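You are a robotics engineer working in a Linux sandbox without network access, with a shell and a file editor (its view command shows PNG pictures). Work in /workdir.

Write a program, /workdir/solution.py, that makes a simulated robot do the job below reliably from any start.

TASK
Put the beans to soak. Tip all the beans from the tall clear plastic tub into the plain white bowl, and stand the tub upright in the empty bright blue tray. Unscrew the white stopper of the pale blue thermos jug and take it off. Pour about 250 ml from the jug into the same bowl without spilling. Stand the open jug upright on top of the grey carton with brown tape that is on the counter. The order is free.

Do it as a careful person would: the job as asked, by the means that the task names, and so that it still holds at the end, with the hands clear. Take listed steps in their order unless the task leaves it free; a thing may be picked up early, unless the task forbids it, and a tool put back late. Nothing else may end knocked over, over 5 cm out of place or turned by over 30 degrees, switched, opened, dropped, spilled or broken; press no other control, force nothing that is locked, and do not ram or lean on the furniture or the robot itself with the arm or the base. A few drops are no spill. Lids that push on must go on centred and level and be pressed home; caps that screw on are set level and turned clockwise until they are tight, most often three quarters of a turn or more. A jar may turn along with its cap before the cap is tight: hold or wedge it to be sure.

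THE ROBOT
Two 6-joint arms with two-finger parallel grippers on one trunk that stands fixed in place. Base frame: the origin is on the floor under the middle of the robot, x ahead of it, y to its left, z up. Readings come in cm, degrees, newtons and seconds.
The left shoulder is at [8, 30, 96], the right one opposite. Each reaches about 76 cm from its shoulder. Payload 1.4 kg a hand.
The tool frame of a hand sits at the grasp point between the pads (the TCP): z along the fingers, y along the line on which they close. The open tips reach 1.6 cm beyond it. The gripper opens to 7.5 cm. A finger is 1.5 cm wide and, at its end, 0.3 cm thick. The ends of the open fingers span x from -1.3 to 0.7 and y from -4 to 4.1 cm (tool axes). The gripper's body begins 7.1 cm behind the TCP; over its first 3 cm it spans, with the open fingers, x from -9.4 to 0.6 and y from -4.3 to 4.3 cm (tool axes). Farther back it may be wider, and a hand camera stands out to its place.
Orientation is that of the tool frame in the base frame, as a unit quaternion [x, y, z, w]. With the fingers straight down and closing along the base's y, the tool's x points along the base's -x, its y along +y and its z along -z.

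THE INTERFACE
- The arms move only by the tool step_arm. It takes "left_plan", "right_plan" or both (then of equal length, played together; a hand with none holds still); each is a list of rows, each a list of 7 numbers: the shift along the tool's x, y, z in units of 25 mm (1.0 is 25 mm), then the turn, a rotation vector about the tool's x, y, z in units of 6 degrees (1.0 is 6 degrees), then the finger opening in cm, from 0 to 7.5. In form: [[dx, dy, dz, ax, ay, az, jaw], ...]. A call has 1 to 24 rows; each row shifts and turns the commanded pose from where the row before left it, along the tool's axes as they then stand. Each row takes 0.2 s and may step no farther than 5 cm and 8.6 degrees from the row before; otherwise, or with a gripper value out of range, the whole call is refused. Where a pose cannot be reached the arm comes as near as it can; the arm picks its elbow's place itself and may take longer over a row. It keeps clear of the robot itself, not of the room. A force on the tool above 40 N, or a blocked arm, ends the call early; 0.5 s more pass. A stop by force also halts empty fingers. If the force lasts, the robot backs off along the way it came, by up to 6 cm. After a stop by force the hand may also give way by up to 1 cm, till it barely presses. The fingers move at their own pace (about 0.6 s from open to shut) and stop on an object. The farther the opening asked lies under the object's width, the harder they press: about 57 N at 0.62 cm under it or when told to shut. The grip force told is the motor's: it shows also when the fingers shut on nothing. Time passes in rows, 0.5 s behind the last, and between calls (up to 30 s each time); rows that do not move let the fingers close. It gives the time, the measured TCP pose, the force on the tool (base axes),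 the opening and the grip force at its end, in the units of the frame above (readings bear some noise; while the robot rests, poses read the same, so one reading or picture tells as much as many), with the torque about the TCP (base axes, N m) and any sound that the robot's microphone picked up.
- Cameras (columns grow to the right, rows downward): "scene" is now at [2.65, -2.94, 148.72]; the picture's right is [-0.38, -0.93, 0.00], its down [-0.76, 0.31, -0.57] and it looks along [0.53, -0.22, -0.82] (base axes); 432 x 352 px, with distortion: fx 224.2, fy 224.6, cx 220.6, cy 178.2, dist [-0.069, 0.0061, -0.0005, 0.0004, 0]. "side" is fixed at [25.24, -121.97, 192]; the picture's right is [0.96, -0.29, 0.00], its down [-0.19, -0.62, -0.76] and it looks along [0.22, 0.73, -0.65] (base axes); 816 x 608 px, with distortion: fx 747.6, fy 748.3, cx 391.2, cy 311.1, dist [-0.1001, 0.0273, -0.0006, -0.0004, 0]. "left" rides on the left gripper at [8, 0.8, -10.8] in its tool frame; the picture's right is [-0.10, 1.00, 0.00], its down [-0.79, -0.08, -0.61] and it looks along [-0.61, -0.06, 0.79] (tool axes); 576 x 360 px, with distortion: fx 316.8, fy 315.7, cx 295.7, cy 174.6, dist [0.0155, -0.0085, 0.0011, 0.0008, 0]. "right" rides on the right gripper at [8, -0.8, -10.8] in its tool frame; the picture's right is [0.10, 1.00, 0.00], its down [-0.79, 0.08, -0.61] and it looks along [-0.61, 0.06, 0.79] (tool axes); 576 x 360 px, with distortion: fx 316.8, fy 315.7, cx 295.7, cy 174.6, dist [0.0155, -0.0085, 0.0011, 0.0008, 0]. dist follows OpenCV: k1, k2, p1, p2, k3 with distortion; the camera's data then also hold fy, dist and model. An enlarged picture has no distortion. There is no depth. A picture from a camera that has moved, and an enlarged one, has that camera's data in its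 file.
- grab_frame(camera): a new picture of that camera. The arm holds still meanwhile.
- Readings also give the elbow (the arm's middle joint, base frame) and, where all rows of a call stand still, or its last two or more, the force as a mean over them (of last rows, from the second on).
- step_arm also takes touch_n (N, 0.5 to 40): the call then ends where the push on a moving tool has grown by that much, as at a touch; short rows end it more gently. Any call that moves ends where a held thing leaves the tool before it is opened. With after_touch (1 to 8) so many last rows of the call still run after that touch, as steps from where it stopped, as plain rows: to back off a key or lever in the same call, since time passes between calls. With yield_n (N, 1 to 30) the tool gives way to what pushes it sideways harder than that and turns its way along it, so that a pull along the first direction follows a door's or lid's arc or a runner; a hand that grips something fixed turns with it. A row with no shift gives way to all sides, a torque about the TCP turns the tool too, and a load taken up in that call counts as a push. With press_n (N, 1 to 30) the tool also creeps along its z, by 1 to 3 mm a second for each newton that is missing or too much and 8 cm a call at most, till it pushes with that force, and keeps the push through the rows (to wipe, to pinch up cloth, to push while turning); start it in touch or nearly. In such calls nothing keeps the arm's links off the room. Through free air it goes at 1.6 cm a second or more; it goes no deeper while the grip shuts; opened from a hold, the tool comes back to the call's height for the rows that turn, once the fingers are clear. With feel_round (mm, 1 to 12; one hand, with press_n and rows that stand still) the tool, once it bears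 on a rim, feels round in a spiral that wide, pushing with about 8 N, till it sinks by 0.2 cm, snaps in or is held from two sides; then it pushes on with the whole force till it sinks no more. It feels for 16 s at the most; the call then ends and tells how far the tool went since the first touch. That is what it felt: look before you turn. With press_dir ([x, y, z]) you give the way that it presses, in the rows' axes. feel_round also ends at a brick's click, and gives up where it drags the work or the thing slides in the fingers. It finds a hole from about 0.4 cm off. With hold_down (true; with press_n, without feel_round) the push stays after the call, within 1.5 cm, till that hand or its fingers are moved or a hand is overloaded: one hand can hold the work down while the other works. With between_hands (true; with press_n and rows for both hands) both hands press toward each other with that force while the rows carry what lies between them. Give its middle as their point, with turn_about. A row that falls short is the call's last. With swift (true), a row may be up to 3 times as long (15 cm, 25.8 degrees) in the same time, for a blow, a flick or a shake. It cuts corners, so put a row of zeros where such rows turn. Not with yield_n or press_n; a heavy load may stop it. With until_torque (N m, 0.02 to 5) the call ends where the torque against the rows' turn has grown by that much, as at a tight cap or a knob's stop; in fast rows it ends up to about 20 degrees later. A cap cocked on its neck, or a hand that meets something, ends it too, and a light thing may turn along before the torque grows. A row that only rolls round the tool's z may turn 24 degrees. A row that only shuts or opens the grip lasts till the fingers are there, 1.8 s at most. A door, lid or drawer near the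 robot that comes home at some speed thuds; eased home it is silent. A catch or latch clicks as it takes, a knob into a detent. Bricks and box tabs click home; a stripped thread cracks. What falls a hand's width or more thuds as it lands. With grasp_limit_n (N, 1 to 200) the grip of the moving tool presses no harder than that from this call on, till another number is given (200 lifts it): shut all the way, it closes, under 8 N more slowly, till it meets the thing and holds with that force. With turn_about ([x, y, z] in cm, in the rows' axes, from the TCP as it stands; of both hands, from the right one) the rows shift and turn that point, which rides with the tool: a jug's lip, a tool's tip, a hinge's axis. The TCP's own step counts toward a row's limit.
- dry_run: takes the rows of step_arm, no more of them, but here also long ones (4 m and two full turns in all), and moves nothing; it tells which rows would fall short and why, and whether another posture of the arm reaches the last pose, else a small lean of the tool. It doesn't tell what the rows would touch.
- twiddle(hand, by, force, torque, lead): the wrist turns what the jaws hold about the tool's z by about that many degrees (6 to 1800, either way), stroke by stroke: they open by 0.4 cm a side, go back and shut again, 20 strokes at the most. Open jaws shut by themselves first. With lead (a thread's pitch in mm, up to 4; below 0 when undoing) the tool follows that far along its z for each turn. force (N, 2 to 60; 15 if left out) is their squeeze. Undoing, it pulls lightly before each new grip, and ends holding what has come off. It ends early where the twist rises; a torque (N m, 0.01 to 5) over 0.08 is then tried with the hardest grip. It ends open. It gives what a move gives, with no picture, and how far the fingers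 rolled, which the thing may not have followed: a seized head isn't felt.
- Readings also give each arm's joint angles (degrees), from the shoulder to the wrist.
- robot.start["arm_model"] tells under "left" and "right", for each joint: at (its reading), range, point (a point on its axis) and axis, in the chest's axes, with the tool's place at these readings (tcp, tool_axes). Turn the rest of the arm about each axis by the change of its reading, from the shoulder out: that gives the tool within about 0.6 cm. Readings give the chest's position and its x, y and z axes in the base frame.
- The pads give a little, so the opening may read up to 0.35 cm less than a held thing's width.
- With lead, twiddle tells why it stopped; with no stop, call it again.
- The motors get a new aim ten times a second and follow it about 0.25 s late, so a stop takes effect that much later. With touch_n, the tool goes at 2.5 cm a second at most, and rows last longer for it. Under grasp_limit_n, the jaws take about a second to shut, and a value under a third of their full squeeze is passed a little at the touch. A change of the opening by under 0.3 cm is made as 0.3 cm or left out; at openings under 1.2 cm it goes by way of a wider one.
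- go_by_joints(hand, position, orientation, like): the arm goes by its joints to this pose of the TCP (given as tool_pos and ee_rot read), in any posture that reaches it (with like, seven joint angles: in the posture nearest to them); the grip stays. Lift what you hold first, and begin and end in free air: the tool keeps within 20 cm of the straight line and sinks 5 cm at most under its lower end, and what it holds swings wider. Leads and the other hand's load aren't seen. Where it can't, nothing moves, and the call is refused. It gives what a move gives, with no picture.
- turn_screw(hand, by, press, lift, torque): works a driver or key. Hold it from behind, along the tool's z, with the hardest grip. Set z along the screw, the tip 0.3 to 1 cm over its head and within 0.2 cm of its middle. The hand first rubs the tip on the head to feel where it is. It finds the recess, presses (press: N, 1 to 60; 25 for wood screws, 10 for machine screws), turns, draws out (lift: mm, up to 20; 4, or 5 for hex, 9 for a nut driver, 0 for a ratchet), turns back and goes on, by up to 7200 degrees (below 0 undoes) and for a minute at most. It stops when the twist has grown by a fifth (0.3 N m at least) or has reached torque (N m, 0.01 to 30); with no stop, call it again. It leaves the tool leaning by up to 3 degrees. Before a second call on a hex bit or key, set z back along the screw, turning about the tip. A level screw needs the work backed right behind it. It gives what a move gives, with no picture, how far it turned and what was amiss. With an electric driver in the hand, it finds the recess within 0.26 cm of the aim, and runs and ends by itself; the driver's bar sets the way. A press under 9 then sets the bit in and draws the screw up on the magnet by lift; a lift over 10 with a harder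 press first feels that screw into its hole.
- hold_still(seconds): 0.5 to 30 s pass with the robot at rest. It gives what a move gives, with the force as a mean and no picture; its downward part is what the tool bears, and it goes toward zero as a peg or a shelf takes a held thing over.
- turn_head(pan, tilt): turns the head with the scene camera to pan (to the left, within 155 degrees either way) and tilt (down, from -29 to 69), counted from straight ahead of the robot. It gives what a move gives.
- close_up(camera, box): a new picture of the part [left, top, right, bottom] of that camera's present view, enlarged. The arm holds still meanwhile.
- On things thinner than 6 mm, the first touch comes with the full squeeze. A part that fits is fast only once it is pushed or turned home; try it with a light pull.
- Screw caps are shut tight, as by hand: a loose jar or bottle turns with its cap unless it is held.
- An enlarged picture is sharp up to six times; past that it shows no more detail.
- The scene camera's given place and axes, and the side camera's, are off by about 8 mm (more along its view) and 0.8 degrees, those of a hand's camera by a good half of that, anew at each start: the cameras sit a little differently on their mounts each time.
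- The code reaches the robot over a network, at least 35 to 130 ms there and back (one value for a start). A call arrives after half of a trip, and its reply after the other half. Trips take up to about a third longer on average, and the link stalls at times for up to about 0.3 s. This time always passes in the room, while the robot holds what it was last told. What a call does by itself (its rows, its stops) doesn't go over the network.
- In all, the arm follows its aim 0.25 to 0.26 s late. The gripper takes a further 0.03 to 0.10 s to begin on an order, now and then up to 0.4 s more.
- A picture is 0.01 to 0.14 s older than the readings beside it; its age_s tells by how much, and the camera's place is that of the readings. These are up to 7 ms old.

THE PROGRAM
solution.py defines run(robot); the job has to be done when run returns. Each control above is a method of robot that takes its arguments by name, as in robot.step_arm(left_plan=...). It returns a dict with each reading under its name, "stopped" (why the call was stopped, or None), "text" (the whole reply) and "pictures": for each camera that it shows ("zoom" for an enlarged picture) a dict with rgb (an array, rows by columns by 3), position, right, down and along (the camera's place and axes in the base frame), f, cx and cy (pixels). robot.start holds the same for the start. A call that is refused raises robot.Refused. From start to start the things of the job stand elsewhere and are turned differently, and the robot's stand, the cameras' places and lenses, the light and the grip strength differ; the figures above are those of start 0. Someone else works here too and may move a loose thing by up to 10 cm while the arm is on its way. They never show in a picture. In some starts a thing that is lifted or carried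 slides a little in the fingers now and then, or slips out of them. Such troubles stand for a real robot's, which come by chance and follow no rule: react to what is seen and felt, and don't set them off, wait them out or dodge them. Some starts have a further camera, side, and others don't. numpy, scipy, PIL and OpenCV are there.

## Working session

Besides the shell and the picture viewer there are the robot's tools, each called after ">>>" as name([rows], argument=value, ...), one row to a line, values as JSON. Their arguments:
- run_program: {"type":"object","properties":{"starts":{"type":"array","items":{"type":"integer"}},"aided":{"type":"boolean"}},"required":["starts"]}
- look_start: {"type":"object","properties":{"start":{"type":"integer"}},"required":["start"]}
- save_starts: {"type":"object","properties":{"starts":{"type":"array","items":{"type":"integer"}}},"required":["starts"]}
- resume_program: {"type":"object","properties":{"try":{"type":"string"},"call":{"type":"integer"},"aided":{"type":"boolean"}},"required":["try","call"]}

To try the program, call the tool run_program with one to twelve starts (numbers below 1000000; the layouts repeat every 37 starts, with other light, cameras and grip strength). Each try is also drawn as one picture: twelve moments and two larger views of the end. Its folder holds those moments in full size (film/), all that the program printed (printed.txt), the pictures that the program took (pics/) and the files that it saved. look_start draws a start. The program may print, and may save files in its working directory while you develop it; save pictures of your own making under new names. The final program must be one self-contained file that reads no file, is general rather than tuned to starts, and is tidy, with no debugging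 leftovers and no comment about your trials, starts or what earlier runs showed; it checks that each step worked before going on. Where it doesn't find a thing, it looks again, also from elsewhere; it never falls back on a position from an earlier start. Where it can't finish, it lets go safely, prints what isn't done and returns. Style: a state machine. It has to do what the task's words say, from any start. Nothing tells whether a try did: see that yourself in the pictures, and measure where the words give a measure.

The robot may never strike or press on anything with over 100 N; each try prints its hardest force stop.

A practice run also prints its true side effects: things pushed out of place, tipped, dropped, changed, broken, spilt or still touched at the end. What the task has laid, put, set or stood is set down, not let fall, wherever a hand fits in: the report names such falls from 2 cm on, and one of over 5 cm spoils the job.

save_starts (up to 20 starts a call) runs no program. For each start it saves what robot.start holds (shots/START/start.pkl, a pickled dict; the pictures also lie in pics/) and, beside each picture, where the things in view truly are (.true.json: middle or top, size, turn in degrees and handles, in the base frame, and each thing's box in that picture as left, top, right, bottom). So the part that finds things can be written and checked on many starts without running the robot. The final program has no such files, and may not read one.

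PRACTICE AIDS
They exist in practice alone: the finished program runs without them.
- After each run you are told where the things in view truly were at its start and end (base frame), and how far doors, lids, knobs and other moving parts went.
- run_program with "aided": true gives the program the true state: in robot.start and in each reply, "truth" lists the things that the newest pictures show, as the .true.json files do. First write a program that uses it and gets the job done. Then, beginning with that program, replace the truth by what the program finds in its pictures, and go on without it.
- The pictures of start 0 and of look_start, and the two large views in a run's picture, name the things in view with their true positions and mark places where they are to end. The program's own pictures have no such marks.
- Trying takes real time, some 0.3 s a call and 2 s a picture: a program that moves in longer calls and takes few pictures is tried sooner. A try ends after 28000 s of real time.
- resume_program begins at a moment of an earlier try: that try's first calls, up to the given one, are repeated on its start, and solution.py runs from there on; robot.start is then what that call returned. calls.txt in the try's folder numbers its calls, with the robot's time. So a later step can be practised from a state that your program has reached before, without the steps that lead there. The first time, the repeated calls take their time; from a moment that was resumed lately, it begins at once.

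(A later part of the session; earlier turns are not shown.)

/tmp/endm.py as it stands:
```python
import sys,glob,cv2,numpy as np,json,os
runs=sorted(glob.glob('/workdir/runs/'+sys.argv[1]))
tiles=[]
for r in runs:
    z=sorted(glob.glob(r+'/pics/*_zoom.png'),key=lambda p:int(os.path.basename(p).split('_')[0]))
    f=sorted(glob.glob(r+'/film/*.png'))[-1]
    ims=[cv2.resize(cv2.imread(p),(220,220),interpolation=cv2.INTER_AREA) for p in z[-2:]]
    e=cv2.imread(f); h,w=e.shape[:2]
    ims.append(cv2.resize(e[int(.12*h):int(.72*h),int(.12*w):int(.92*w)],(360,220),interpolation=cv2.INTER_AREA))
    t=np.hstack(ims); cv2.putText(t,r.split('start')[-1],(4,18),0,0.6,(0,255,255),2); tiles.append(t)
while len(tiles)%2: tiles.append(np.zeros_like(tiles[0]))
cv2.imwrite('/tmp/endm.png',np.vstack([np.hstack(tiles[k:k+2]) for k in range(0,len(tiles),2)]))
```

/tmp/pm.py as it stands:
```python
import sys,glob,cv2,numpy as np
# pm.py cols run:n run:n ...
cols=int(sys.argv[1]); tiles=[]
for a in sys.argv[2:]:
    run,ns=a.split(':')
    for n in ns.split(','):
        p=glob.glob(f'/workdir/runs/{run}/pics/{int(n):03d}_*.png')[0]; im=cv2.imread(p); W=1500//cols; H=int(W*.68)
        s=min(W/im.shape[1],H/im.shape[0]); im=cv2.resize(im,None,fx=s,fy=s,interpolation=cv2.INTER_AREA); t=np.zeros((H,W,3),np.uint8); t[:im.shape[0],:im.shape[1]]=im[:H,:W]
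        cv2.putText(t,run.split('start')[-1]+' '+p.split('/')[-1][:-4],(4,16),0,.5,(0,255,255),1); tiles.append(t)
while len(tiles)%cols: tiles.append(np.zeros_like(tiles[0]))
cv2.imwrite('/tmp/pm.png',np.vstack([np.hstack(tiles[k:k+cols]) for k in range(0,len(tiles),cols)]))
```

View /workdir/runs/047_start276/film.png

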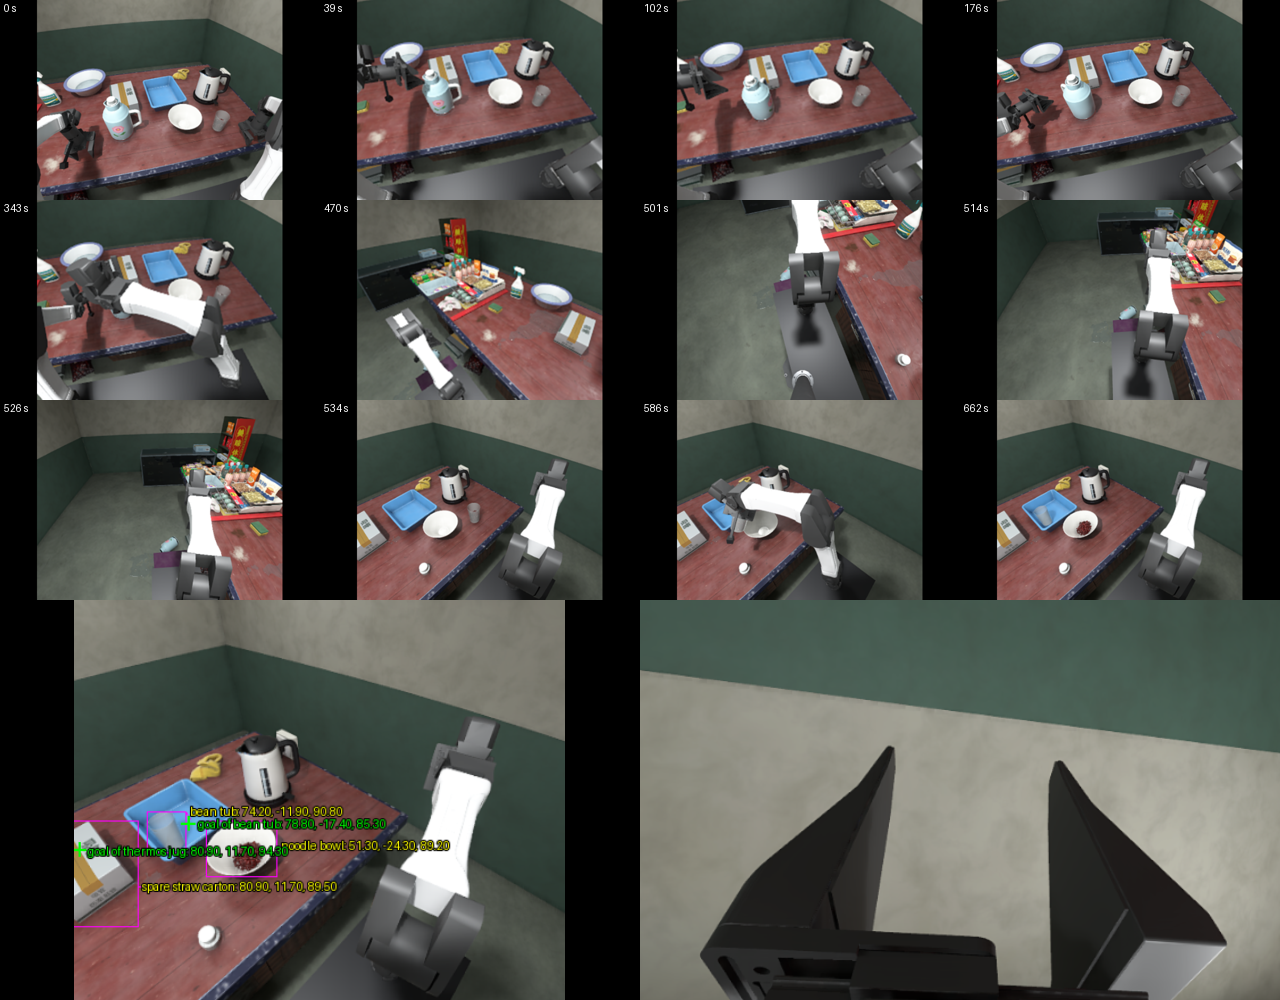

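```bash
cd /workdir && wc -l solution.py && md5sum solution.py && diff -rq src old/v37; python /tmp/endm.py '047_*'; ls -d */047_* 2>/dev/null | head -20
```

```text
1991 solution.py
7150d46f1bea6856b7aaaf3c6f6f7201  solution.py
runs/047_start258
runs/047_start259
runs/047_start260
runs/047_start261
runs/047_start262
runs/047_start263
runs/047_start265
runs/047_start266
runs/047_start267
runs/047_start272
runs/047_start276
runs/047_start295
```

View /tmp/endm.png

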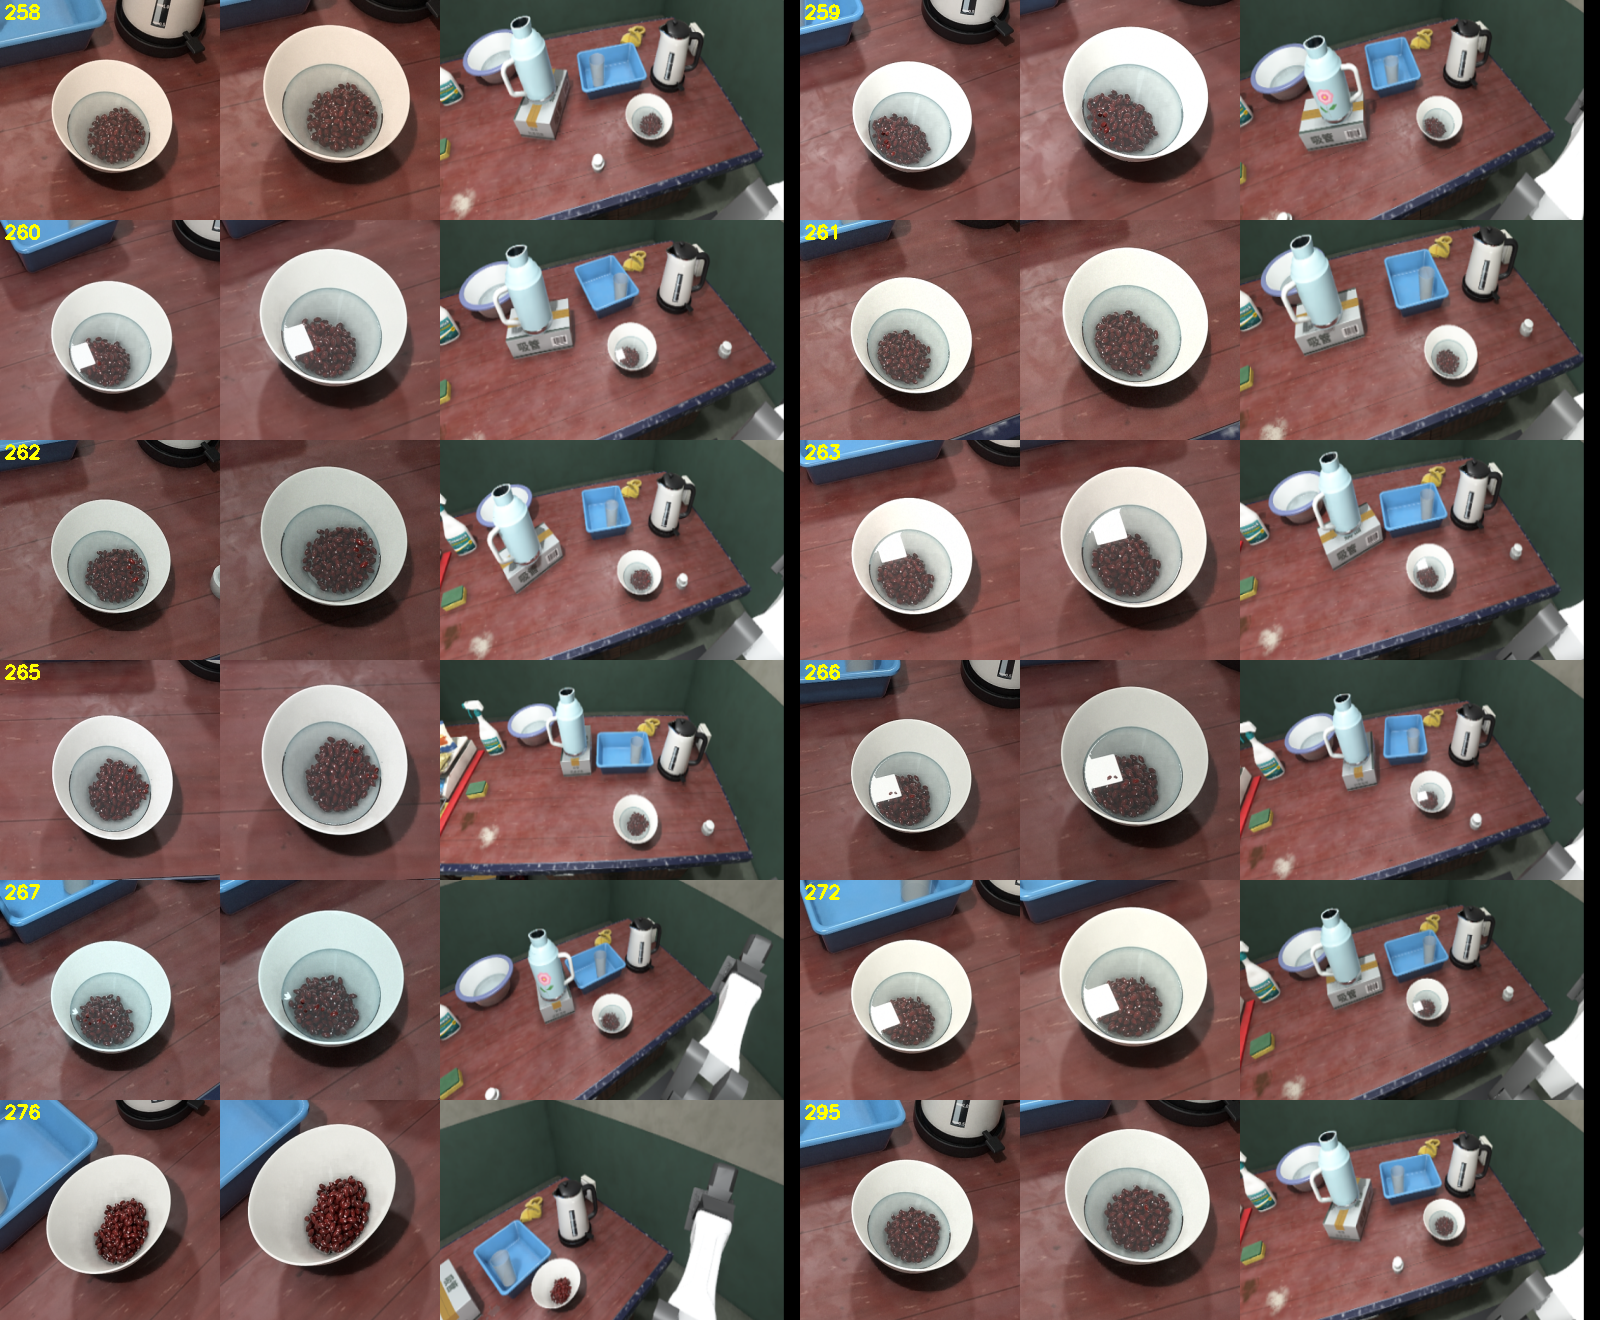

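```bash
cd /workdir && python /tmp/pm.py 4 047_start276:409,414,415,418,438,458,465,467,468; cat runs/047_start276/printed.txt | cut -c1-200 | tail -30; sed -n '374,378p;400,445p' runs/047_start276/calls.txt | cut -c1-170; grep -n "def right_jug" -A75 src/80_job.py; grep -n "def plan_righting" -A40 src/50_plans.py;  grep -n "def swinging_up" -A25 src/50_plans.py
```

```text
pour_water: the jug slips in the fingers
pour_water: the left hand has no good grip
let_go: the left arm was stopped in row 6 (left hand): the held thing left the tool; the commanded pose is now the measured one
review: the jug is not to be seen
review: the jug is not to be seen
review: the jug is not to be seen
review: the jug is not to be seen
review: the jug is not to be seen
Not done: the bowl does not hold the water
Not done: the jug does not stand on the carton
374 392.2 s close_up
375 393.5 s go_by_joints
376 394.3 s go_by_joints
377 395.3 s hold_still
378 396.4 s hold_still
400 416.2 s go_by_joints
401 417.0 s go_by_joints
402 417.0 s close_up
403 418.7 s go_by_joints
404 419.6 s go_by_joints
405 420.5 s go_by_joints
406 421.3 s go_by_joints
407 422.0 s go_by_joints
408 422.8 s go_by_joints
409 423.6 s go_by_joints
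410 424.3 s go_by_joints
411 425.1 s go_by_joints
412 425.9 s go_by_joints
413 426.6 s go_by_joints
414 427.4 s go_by_joints
415 428.2 s go_by_joints
416 429.0 s go_by_joints
417 429.7 s go_by_joints
418 430.5 s go_by_joints
419 431.3 s go_by_joints
420 432.4 s step_arm
421 432.6 s close_up
422 434.8 s step_arm
423 436.6 s step_arm
424 438.3 s step_arm
425 440.1 s step_arm
426 441.9 s step_arm
427 443.6 s step_arm
428 443.7 s close_up
429 445.9 s turn_head
430 446.0 s grab_frame
431 446.0 s close_up
432 450.2 s step_arm
433 452.2 s step_arm
434 454.7 s step_arm
435 456.6 s step_arm
436 458.6 s step_arm
437 461.0 s step_arm
438 461.1 s close_up
439 461.6 s close_up
440 466.1 s step_arm
441 468.9 s step_arm
442 470.0 s hold_still
443 471.0 s hold_still
444 471.8 s go_by_joints
445 473.3 s step_arm
183:    def right_jug(self, arm):
184-        """Stand the jug on the counter, however it hangs in the hand, where the holder can take it anew."""
185-        for rise in (5.0, 3.0):
186-            self.watch(arm)
187-            goal = plan_righting(arm, self.holder, self.solids(arm), self.eyes.bare)
188-            arm.travel(shift(rise * Z) @ goal, self.solids(arm))
189-            arm.weigh()
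190-        arm.land(goal)
191-        arm.set_jaw(0.0, HINGE_SQUEEZE)
192-        for _ in range(5):
193-            self.watch(arm)
194-            if tilt_of(arm.held) < 9.0:
195-                return
196-            tools, jugs = swinging_up(arm.pose, arm.held)
197-            for pose in shift(origin(tools[1:]) - origin(arm.pose)) @ arm.goal:
198-                arm.glide(pose, 0.8)
199-            arm.load.pose = inverse(arm.pose) @ jugs[-1]
200-        arm.relax()
201-        arm.set_jaw(0.0)
202-        arm.load.weight = JUG_WEIGHT - WANTED_ML / 100.0
203-        raise Setback("the jug does not come upright")
204-
205-    def feels_tub(self, arm):
206-        """Shut the fingers a little. Open, they are hardly wider than the tub, so it may have come along."""
207-        arm.set_jaw(6.4, BY_SIDES.squeeze)
208-        return arm.opening > 6.85
209-
210-    def shed_tub(self, arm, grasp):
211-        """Draw the open fingers back off the tub; if it comes along, push it back by their tips."""
212-        arm.glide(grasp, 1.0)
213-        for _ in range(3):
214-            arm.glide(backed(grasp, *BY_SIDES.way_out[0]), 1.0)
215-            if not self.feels_tub(arm):
216-                return arm.release()
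217-            arm.glide(backed(grasp, 1.5, 0.3), 1.0)
218-            arm.release()
219-
220-    def check_tub_left(self, arm, grasp):
221-        if self.feels_tub(arm):
222-            arm.source = shift(self.things.pop("tub").at) @ spin(Z, yaw_of(grasp))
223-            arm.hold, arm.load = BY_SIDES, tub_load(arm.source, grasp)
224-            raise Setback("the tub sticks between the fingers")
225-
226-    def withdraw(self, arm):
227-        """Open the hand, note where its load is left, and go home."""
228-        if arm.load.name:
229-            at = origin(arm.held)
230-            on_carton = within(self.things["carton"], CARTON_SIZE, at)
231-            floor = COUNTER + (CARTON_SIZE[2] if on_carton else 0.0)
232-            self.things[arm.load.name] = Thing(vector(at[0], at[1], floor), float(bearing(arm.held[:3, 0])))
233-            arm.load = NO_LOAD
234-        if arm.hold:
235-            arm.relax()
236-            arm.release()
237-            hold, grasp = arm.hold, arm.goal
238-            if hold is BY_SIDES:
239-                grasp = down_the_tub(grasp)
240-                self.shed_tub(arm, grasp)
241-            arm.hold = None
242-            for pose in stations(grasp, *hold.way_out)[1:]:
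243-                arm.glide(pose, 1.0)
244-            if hold is BY_SIDES:
245-                self.check_tub_left(arm, grasp)
246-        if not arm.parked:
247-            arm.trim = np.zeros(6)
248-            arm.travel(arm.home, self.solids(arm), risk=10.0)
249-            arm.correct(arm.bias)
250-            arm.hop(arm.home)
251-
252-    # ------------------------------------------------------------ states: finding out what to do
253-
254-    def unfold(self):
255-        for arm in self.arms:
256-            self.eyes.calibrate(arm)
257-            arm.unfold()
258-        return self.survey
170:def plan_righting(holder, taker, solids, bare):
171-    """The pose of a level hand that sets the jug's lowest edge on the counter.
172-
173-    There has to be room to swing the jug upright, and for the taker's hand to get at the handle after that.
174-    """
175-    hand = aim(np.zeros(3), 0.0, HANDLE_PITCH + 3.0)
176-    tools, jugs = swinging_up(hand, hand @ holder.load.pose)
177-    x, y, swing = grid(np.arange(COUNTER_EDGE + 10.0, 68.0, 3.0), holder.side * np.arange(-30.0, 67.0, 3.0),
178-                       np.arange(-90.0, 91.0, 15.0))
179-    at = vector(x, y, COUNTER)
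180-    keep = (gap(at + Z, solids) > 9.0) & bare(at, 5.5)
181-    at, yaw = at[keep], bearing(at[keep] - holder.root) + swing[keep]
182-    stands = (shift(at) @ spin(Z, yaw) @ shift(-origin(jugs[-1])))[:, None]
183-    tools, jugs = stands @ tools, stands @ jugs
184-    paths = np.concatenate([tools, stations(tools[:, -1], *BY_HANDLE.way_out)], 1)
185-    grasps = handle_grasp(taker, jugs[:, -1])
186-    costs = holder.strain(stations(tools[:, 0], (0.0, 5.0)), holder.load).max(-1)
187-    costs += holder.cost(paths, solids, HANDLE_JAW, margin=6.0) + length(at - origin(holder.held)) / 60.0
188-    costs += np.minimum(taker.cost(reaching(grasps), solids, HANDLE_JAW, margin=6.0)
189-                        + taker.strain(stations(grasps, (0.0, 1.0), (0.0, 12.0)), holder.load).max(-1), 20.0)
190-    room = gap(carried(jugs[:, ::3], JUG_POINTS), solids).min((-2, -1))
191-    costs += np.where(room > 1.0, 10.0 * shortfall(room, 9.0), np.inf) + 3.0 * shortfall(at[:, 0] - COUNTER_EDGE, 22.0)
192-    return tools[cheapest(costs, "found no place for the jug"), 0]
193-
194-
195-def tub_grasp(foot, yaw, pitch):
196-    """The fingers take the tub from the side, as low as the camera under them allows."""
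197-    camera = -carried(aim(np.zeros(3), 0.0, pitch), hand_points(WIDE_JAW))[..., 2].min(-1)
198-    return backed(aim(foot + scaled(np.maximum(camera + 1.2, 4.5), Z), yaw, pitch), 0.3)
199-
200-
201-def tub_load(tub, tool, weight=TUB_WEIGHT):
202-    return Load("tub", inverse(tool) @ tub, TUB_POINTS, weight, (0.0, 0.0, 3.0))
203-
204-
205-def down_the_tub(tool):
206-    """The hand moved down a standing tub to where it is narrower than the open fingers."""
207-    spare = np.maximum(carried(tool, hand_points(WIDE_JAW))[..., 2].min(-1) - COUNTER - 0.8, 0.0)
208-    return shift(scaled(-np.clip(origin(tool)[..., 2] - COUNTER - 7.0, 0.0, spare), Z)) @ tool
209-
210-
163:def swinging_up(tool, jug):
164-    """Poses of a hand that does not turn, and of the jug in it, that swing the jug upright on its lowest edge."""
165-    edge = placed(jug, JUG_PROFILE[0][0] * heading(bearing(-jug[2, :3])))
166-    swings = about(edge, spin(heading(bearing(jug[:3, 2]) + 90.0), -tilt_of(jug) * np.linspace(0.0, 1.0, 7)))
167-    return shift(placed(swings, origin(tool)) - origin(tool)) @ tool, swings @ jug
168-
169-
170-def plan_righting(holder, taker, solids, bare):
171-    """The pose of a level hand that sets the jug's lowest edge on the counter.
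172-
173-    There has to be room to swing the jug upright, and for the taker's hand to get at the handle after that.
174-    """
175-    hand = aim(np.zeros(3), 0.0, HANDLE_PITCH + 3.0)
176-    tools, jugs = swinging_up(hand, hand @ holder.load.pose)
177-    x, y, swing = grid(np.arange(COUNTER_EDGE + 10.0, 68.0, 3.0), holder.side * np.arange(-30.0, 67.0, 3.0),
178-                       np.arange(-90.0, 91.0, 15.0))
179-    at = vector(x, y, COUNTER)
180-    keep = (gap(at + Z, solids) > 9.0) & bare(at, 5.5)
181-    at, yaw = at[keep], bearing(at[keep] - holder.root) + swing[keep]
182-    stands = (shift(at) @ spin(Z, yaw) @ shift(-origin(jugs[-1])))[:, None]
183-    tools, jugs = stands @ tools, stands @ jugs
184-    paths = np.concatenate([tools, stations(tools[:, -1], *BY_HANDLE.way_out)], 1)
185-    grasps = handle_grasp(taker, jugs[:, -1])
186-    costs = holder.strain(stations(tools[:, 0], (0.0, 5.0)), holder.load).max(-1)
187-    costs += holder.cost(paths, solids, HANDLE_JAW, margin=6.0) + length(at - origin(holder.held)) / 60.0
188-    costs += np.minimum(taker.cost(reaching(grasps), solids, HANDLE_JAW, margin=6.0)
```

View /tmp/pm.png

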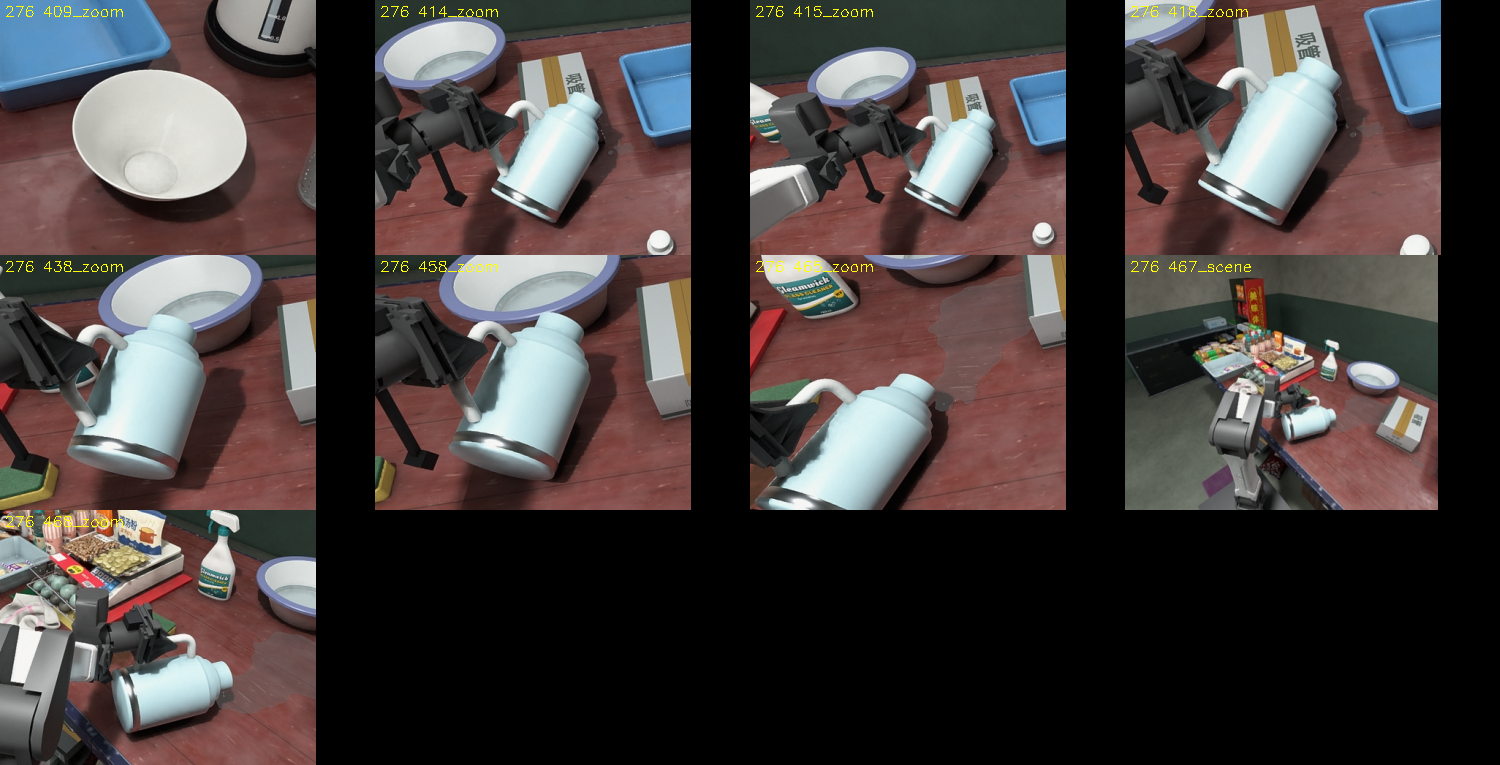

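```bash
cd /workdir; grep -l "jug slips\|jug hangs\|not come upright" runs/0[34]*/printed.txt | while read f; do echo "== $f"; cut -c1-110 $f | head -6; done | head -90; ls runs/047_start276 | head -20; grep -n "HINGE_SQUEEZE\|JUG_WEIGHT =\|HANDLE_PITCH =" src/*.py; grep -n "def land" -A28 src/60_arm.py; grep -n "def weigh" -A16 src/60_arm.py; grep -n "def glide" -A22 src/60_arm.py; sed -n 140,182p src/80_job.py
```

```text
== runs/047_start276/printed.txt
pour_water: the jug slips in the fingers
pour_water: the left hand has no good grip
let_go: the left arm was stopped in row 6 (left hand): the held thing left the tool; the commanded pose is now
review: the jug is not to be seen
review: the jug is not to be seen
review: the jug is not to be seen
calls.txt
film
film.png
pics
printed.txt
solution.py
src/50_plans.py:4:BAR, HANDLE_PITCH = (-HANDLE_REACH, 0.0, 9.6), 12.0     # where and how the fingers take the jug's handle
src/80_job.py:9:HINGE_SQUEEZE = 8.0         # so light that the jug's handle can turn between the fingers
src/80_job.py:191:        arm.set_jaw(0.0, HINGE_SQUEEZE)
166:    def land(self, goal):
167-        """Lower the load on to what is under the goal, and take the hand's push and pull off it."""
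168-        self.glide(shift(1.5 * Z) @ goal, 2.0)
169-        self.settle(0.5, 2)
170-        if self.load.weight > HEAVY:
171-            for share in 1.0 - fractions(10):
172-                self.hop(shift(1.5 * share * Z) @ goal, share)
173-        else:
174-            for depth in (0.5, 1.3, 2.1, 2.9, 3.7):
175-                self.glide(shift(-depth * Z) @ goal, 0.4)
176-                if origin(self.pose)[2] - origin(self.goal)[2] > 1.2:
177-                    break
178-        self.load = replace(self.load, weight=0.0)
179-        self.relax(2)
180-
181-
155:    def weigh(self):
156-        """Find a heavy load's weight from how far the arm stays under its goal."""
157-        load = self.load
158-        give = np.radians(self.sag(self.solve(self.goal), load)) ** 2 @ STIFFNESS * 100.0
159-        for _ in range(5):
160-            wanted, reached = placed(np.stack([self.goal, self.pose]) @ load.pose, load.centre)[:, 2]
161-            if abs(wanted - reached) < 0.6:
162-                break
163-            load.weight = float(np.clip(load.weight + 0.8 * (wanted - reached) / give, 5.0, 15.0))
164-            self.hop(self.goal)
165-
166-    def land(self, goal):
167-        """Lower the load on to what is under the goal, and take the hand's push and pull off it."""
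168-        self.glide(shift(1.5 * Z) @ goal, 2.0)
169-        self.settle(0.5, 2)
170-        if self.load.weight > HEAVY:
171-            for share in 1.0 - fractions(10):
101:    def glide(self, goal, cm=1.5, deg=4.0):
102-        self.follow(blend(self.goal, goal, fractions(steps_between(self.goal, goal, cm, deg))))
103-
104-    def unfold(self):
105-        """Leave the start for home by a way that rises before it turns, as the things are not known yet."""
106-        at = origin(self.pose)
107-        top = aim((at[0], at[1], 119.0), bearing(at - self.root), 35.0)
108-        raised = shift(max(COUNTER + 8.5 - at[2], 0.1) * Z) @ self.pose
109-        self.follow(np.concatenate([blend(self.pose, raised, fractions(3)), blend(raised, top, fractions(12)),
110-                                    self.sweep(top, shift(7.0 * Z) @ self.home, 14), [self.home]]))
111-
112-    def travel(self, goal, solids, risk=np.inf):
113-        path = self.route(self.goal, goal, solids + FURNITURE, self.jaw, self.load, risk)
114-        self.follow(path if 0.0 < self.load.weight <= HEAVY else path[::-2][::-1])
115-
116-    def settle(self, within=0.3, tries=3):
117-        """Trim the command until the tool rests at its goal."""
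118-        for attempt in range(tries):
119-            miss = inverse(self.pose) @ self.goal
120-            if length(origin(miss)) < within and length(rotvec(miss)) < 5.0 * within:
121-                return
122-            if length(origin(miss)) < 3.0 or attempt:
123-                self.trim = np.clip(self.trim + 0.8 * (self.solve(self.goal) - self.solve(self.pose)), -2.5, 2.5)
        roll = 0.0 if arm.hold is BY_KNOB else dot(rotvec(seen @ inverse(pose)), ahead)
        return about(origin(grasp), spin(ahead, np.clip(roll, -7.0, 7.0))) @ grasp

    def close_in(self, arm, grasp, sure=False):
        """Bring the open hand the last bit to the grasp. A thing that keeps receding is being pushed."""
        arm.settle(0.4, 2)
        arm.glide(self.steer(arm, grasp, 2.5, sure), 1.2)
        bias = arm.bias
        for attempt in range(4):
            arm.settle()
            goal = self.steer(arm, grasp, 1.5, sure)
            if length(origin(arm.pose) - origin(goal)) < arm.hold.slack * (1.0 + attempt / 3.0):
                return
            if length(arm.bias - bias) > 2.5:
                break
            arm.hop(goal)
        raise Setback(f"the {arm.hand} hand does not get round the {arm.hold.thing}")

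    def reach_for(self, arm, hold, grasp):
        arm.jaw = hold.jaw
        arm.travel(backed(grasp, *STAND_OFF), self.solids(arm))
        if not any(other.hold for other in self.arms):
            self.confirm(hold.thing)
        arm.hold = hold
        arm.settle(0.4, 2)
        arm.glide(backed(self.steer(arm, grasp, 3.0), 5.5), 1.2)
        arm.correct(0.4 * arm.bias)                     # a look from afar is not wholly trusted
        self.close_in(arm, grasp)

    def pinch_knob(self, arm):
        """Shut the hand on the knob. A narrow grip has only its top, a wide one has the jug's neck."""
        arm.set_jaw(0.0)
        for _ in range(2):
            if 2 * KNOB_RADIUS - 0.25 < arm.opening < BY_KNOB.openings[1]:
                break
            rise = 0.7 if arm.opening > 2 * KNOB_RADIUS else -0.5
            arm.set_jaw(WIDE_JAW)
            arm.hop(shift(rise * Z) @ arm.goal)
            arm.settle(0.25)
            arm.set_jaw(0.0)
        arm.check_grip()
        arm.relax()
```

```bash
cd /workdir && cat /tmp/rp.py | head -60; grep -n "def track" -A48 src/74_eyes.py; grep -n "def slipped_jugs" -A22 src/*.py; grep -n "def watch" -A22 src/80_job.py
```

```text
import sys,glob,json,pickle,cv2,numpy as np
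sys.path.insert(0,'/workdir'); from layouts import lay
np.set_printoptions(precision=2,suppress=True,linewidth=200)
exec(compile(''.join(open(f).read() for n in (10,20,30,40,50,60,70,72,74,80) for f in glob.glob(f'/workdir/src/{n}_*.py')),'all','exec'))
def picd(p):
    d=json.load(open(p[:-3]+'json')); d=dict(d.get('camera_data',d)); d['rgb']=cv2.imread(p)[:,:,::-1]; return d
class Rob:
    class Refused(Exception): pass
    def __init__(s,run):
        n=int(run.split('start')[1]); s.start=dict(lay(n%37)[0]); P=sorted(glob.glob(f'/workdir/runs/{run}/pics/*.png'))
        s.start['pictures']={p.split('_')[-1][:-4]:picd(p) for p in P if '/000_' in p}; s.P=[p for p in P if '/000_' not in p]
    def nxt(s,kind):
        while not s.P[0].endswith(kind+'.png'): s.P.pop(0)
        return dict(pictures={kind:picd(s.P.pop(0))})
    def grab_frame(s,camera): return s.nxt(camera)
    def close_up(s,camera,box): return s.nxt('zoom')
    def turn_head(s,**k): pass
def surveyed(run):
    import os; f=f'/tmp/sv_{run}.pkl'; j=Job(Rob(run))
    for a in j.arms: a.pose=a.goal=a.command=a.home
    if os.path.exists(f):
        th,j.eyes.clutter,fp,eye=pickle.load(open(f,'rb')); j.things={n:Thing(*t) for n,t in th.items()}
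        v=View.__new__(View); v.__dict__.update(fp[0]); j.eyes.floor_plan=(v,fp[1]); j.eyes.wide=v
    else:
        j.survey(); v,m=j.eyes.floor_plan; v.fields={}
        pickle.dump(({n:(t.at,t.yaw) for n,t in j.things.items()},j.eyes.clutter,(v.__dict__,m),0),open(f,'wb'))
    return j
if __name__=='__main__':
    j=surveyed(sys.argv[1]); print(j.things); print([np.round(c,1) for c in j.eyes.clutter]); print([(a.hand,j.jug_costs(a),a.parked) for a in j.arms])
157:    def track(self, arm):
158-        """The pose of the jug that the hand holds by its handle, or None."""
159-        spread = (3.0, 3.0, 3.0, 10.0, 10.0, 6.0)
160-        pose, match = self.inspect(HELD_JUG, arm.held, spread)
161-        if match < 0.55:
162-            view = self.close_up(origin(arm.pose), 26.0)
163-            for guess in slipped_jugs(view, arm):
164-                other, score = view.fit(HELD_JUG.outline, guess, spread, HELD_JUG.middle)
165-                if score - 0.12 > max(match, 0.36):
166-                    pose, match = other, score - 0.12
167-        turn = bearing(-placed(inverse(pose) @ arm.held, BAR))      # the handle has to be at the fingers
168-        return pose @ spin(Z, turn - np.clip(turn, -6.0, 6.0)) if match > HELD_JUG.least_match else None
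169-
170-    def standing(self, look, pose, floor=COUNTER):
171-        """The thing seen at that pose, moved along the line of sight until it stands on the floor."""
172-        ray = placed(pose, look.middle) - self.wide.eye
173-        at = self.wide.eye + ray * (floor + look.middle[2] - self.wide.eye[2]) / ray[2] - look.middle
174-        return Thing(at, float(bearing(pose[:3, 0])))
175-
176-    def sight(self, arm, pose, spread, doubt):
177-        """Where the hand's camera sees the thing that it expects at the pose, or None."""
178-        view, part = self.take(arm.hand), arm.hold
179-        view.eye -= arm.bias
180-        if part is BY_SIDES:
181-            seen, match = fit_tub(view, pose, spread, doubt)
182-        else:
183-            seen, match = view.fit(part.outline, pose, spread, part.middle, doubt)
184-        return seen if match > part.least_match else None
185-
186-    # ------------------------------------------------------------ the rest of the counter
187-
188-    def chart(self, things):
189-        """Note where the counter is bare or covered only by the known things, and where tall clutter stands."""
190-        self.face(np.mean([thing.at for thing in things.values()], 0) - 8.0 * X)
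191-        view = self.wide
192-        mask = (likeness(view, "counter") > 0.1).astype(np.uint8)
193-        for name, thing in things.items():
194-            for x, y, low, high, radius, hx, hy, yaw in solids_of(name, thing):
195-                box = carried(shift((x, y, 0.0)) @ spin(Z, math.degrees(yaw)), corners((2 * hx, 2 * hy, 0.0), 0.0))
196-                points = box[:, None] + np.vstack([ring(radius + 1.5, low), ring(radius + 1.5, high)])
197-                cv2.fillConvexPoly(mask, cv2.convexHull(view.pixels(points.reshape(-1, 3)).astype(np.int32)), 1)
198-        mask = cv2.medianBlur(mask, 5).astype(np.float32)
199-        self.floor_plan, self.clutter = (view, mask), []
200-        for way in np.arange(-75.0, 76.0, 3.0):
201-            feet = vector(*view.eye[:2], COUNTER) + scaled(np.arange(36.0, 110.0), heading(way))
202-            hidden = view.read(1.0 - mask, view.pixels(feet[:, None] + scaled(np.arange(12.0), Z))).mean(-1) > 0.9
203-            hidden &= (feet[:, 0] > COUNTER_EDGE + 10.0) & (feet[:, 0] < 90.0)
204-            if hidden.any():
205-                middle = feet[hidden.argmax()] + 9.0 * heading(way)
src/74_eyes.py:44:def slipped_jugs(view, arm):
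src/74_eyes.py-45-    """Of the poses that the jug can swing to in the grip, those that cover the most pale blue."""
src/74_eyes.py-46-    gripped = inverse(handle_grasp(arm, np.eye(4)))
src/74_eyes.py-47-    nod, swing, slide = grid(np.arange(-75.0, 76.0, 12.5), np.arange(-90.0, 91.0, 18.0), [-3.0, 0.0, 3.0])
src/74_eyes.py-48-    poses = (arm.pose @ about(placed(gripped, BAR), spin(Y, nod)) @ gripped @ about(BAR, spin(Z, swing))
src/74_eyes.py-49-             @ shift(scaled(slide, Z)))
src/74_eyes.py-50-    blue = cv2.resize(likeness(view, "pale blue"), None, fx=0.25, fy=0.25, interpolation=cv2.INTER_AREA)
src/74_eyes.py-51-    shapes = (view.pixels(carried(poses, skin(JUG_PROFILE, 8.0))) / 4).astype(np.int32)
src/74_eyes.py-52-    masks = (cv2.fillConvexPoly(np.zeros(blue.shape, np.uint8), cv2.convexHull(shape), 1) for shape in shapes)
src/74_eyes.py-53-    scores = np.array([np.sum(np.minimum(blue[mask > 0], 0.4) - 0.15) for mask in masks])
src/74_eyes.py-54-    ends = carried(poses, scaled([0.0, JUG_LIP[2]], Z))
src/74_eyes.py-55-    for _ in range(5):
src/74_eyes.py-56-        best = np.argmax(scores)
src/74_eyes.py-57-        yield poses[best]
src/74_eyes.py-58-        scores[length(ends - ends[best]).max(-1) < 5.0] = -np.inf
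src/74_eyes.py-59-
src/74_eyes.py-60-
src/74_eyes.py-61-class Eyes:
src/74_eyes.py-62-    """Finds things with the head camera, and steers the hands by their own cameras."""
src/74_eyes.py-63-
src/74_eyes.py-64-    def __init__(self, robot):
src/74_eyes.py-65-        self.robot = robot
src/74_eyes.py-66-        self.mounts = {camera: np.eye(4) for camera in ("scene", "left", "right")}
91:    def watch(self, arm):
92-        """Look at the jug in the hand. A small offset of its handle is the arm's error; the rest has slipped."""
93-        seen = self.eyes.track(arm)
94-        if seen is not None:
95-            offset = placed(seen, BAR) - placed(arm.held, BAR)
96-            arm.correct(offset / max(length(offset) / 2.0, 1.0))
97-            arm.load.pose = inverse(arm.pose) @ seen
98-        return seen is not None
99-
100-    def check_jug(self, arm):
101-        if not self.watch(arm):
102-            raise Setback("the jug is not to be seen in the hand")
103-        arm.check_grip()
104-
105-    def jug_costs(self, arm):
106-        """How ill the hand, with a good grip, would pour and would stand the jug on the carton."""
107-        load = jug_load(np.eye(4), handle_grasp(arm, np.eye(4)))
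108-        solids = [s for name, thing in self.things.items() if name != "jug" for s in solids_of(name, thing)]
109-        lighter = replace(load, weight=JUG_WEIGHT - WANTED_ML / 100.0)
110-        return (pour_options(arm, load, self.things["bowl"], solids + self.eyes.clutter, self.eyes.wide.eye)[1].min(),
111-                carton_options(arm, lighter, self.things["carton"], solids + self.eyes.clutter)[1].min())
112-
113-    def tub_in_tray(self):
```

```bash
cd /workdir && for d in runs/047_*; do cmp -s solution.py $d/solution.py && echo -n "same " || echo -n "DIFF:$d "; done; echo; python -m py_compile solution.py && echo compiles; grep -nE "^(import|from) " solution.py; echo "-- file access / debug / truth:"; grep -nEi "open\(|pickle|imwrite|imread|np\.(load|save)|truth|debug|todo|start ?[0-9]|trial|earlier run" solution.py; echo "-- prints:"; grep -n "print(" solution.py; echo "-- last lines of each try:"; for d in runs/047_*; do echo "$(basename $d): $(tail -1 $d/printed.txt | cut -c1-120) [$(wc -l < $d/printed.txt) lines]"; done
```

```text
same same same same same same same same same same same same 
compiles
10:import math
11:from collections import Counter
12:from dataclasses import dataclass, replace
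14:import cv2
15:import numpy as np
16:from scipy.spatial.transform import Rotation
-- file access / debug / truth:
956:        trials = dice.uniform(-1.0, 1.0, (4000, 6)) * [1.0, 1.0, 1.0, 0.5, 0.5, 0.5]
960:            scores = self.match(posed(trials * spread), outline, blur, unseen) - dot(doubt, trials ** 2)
961:            best = trials[np.argsort(-scores)[:40]]
963:            trials = parents[0] + 0.6 * (parents[1] - parents[2]) + dice.normal(size=(600, 6)) * blur / reach / 2.0
964:            trials = np.vstack([best, np.clip(trials, -1.2, 1.2)])
1407:    def is_open(self, jug):
1724:            self.done["stopper"] = self.done["stopper"] or self.eyes.is_open(jug)
1846:        self.done["stopper"] = self.eyes.is_open(self.things["jug"])
-- prints:
1484:                print(f"{state.__name__}: {setback}")
1490:                print("Not done:", complaint)
1877:        print(f"The bowl holds {water:.0f} ml.")
-- last lines of each try:
047_start258: The bowl holds 255 ml. [1 lines]
047_start259: The bowl holds 260 ml. [1 lines]
047_start260: The bowl holds 241 ml. [1 lines]
047_start261: The bowl holds 246 ml. [1 lines]
047_start262: The bowl holds 250 ml. [1 lines]
047_start263: The bowl holds 265 ml. [1 lines]
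047_start265: The bowl holds 236 ml. [1 lines]
047_start266: The bowl holds 236 ml. [1 lines]
047_start267: The bowl holds 236 ml. [1 lines]
047_start272: The bowl holds 255 ml. [1 lines]
047_start276: Not done: the jug does not stand on the carton [10 lines]
047_start295: The bowl holds 255 ml. [1 lines]
```

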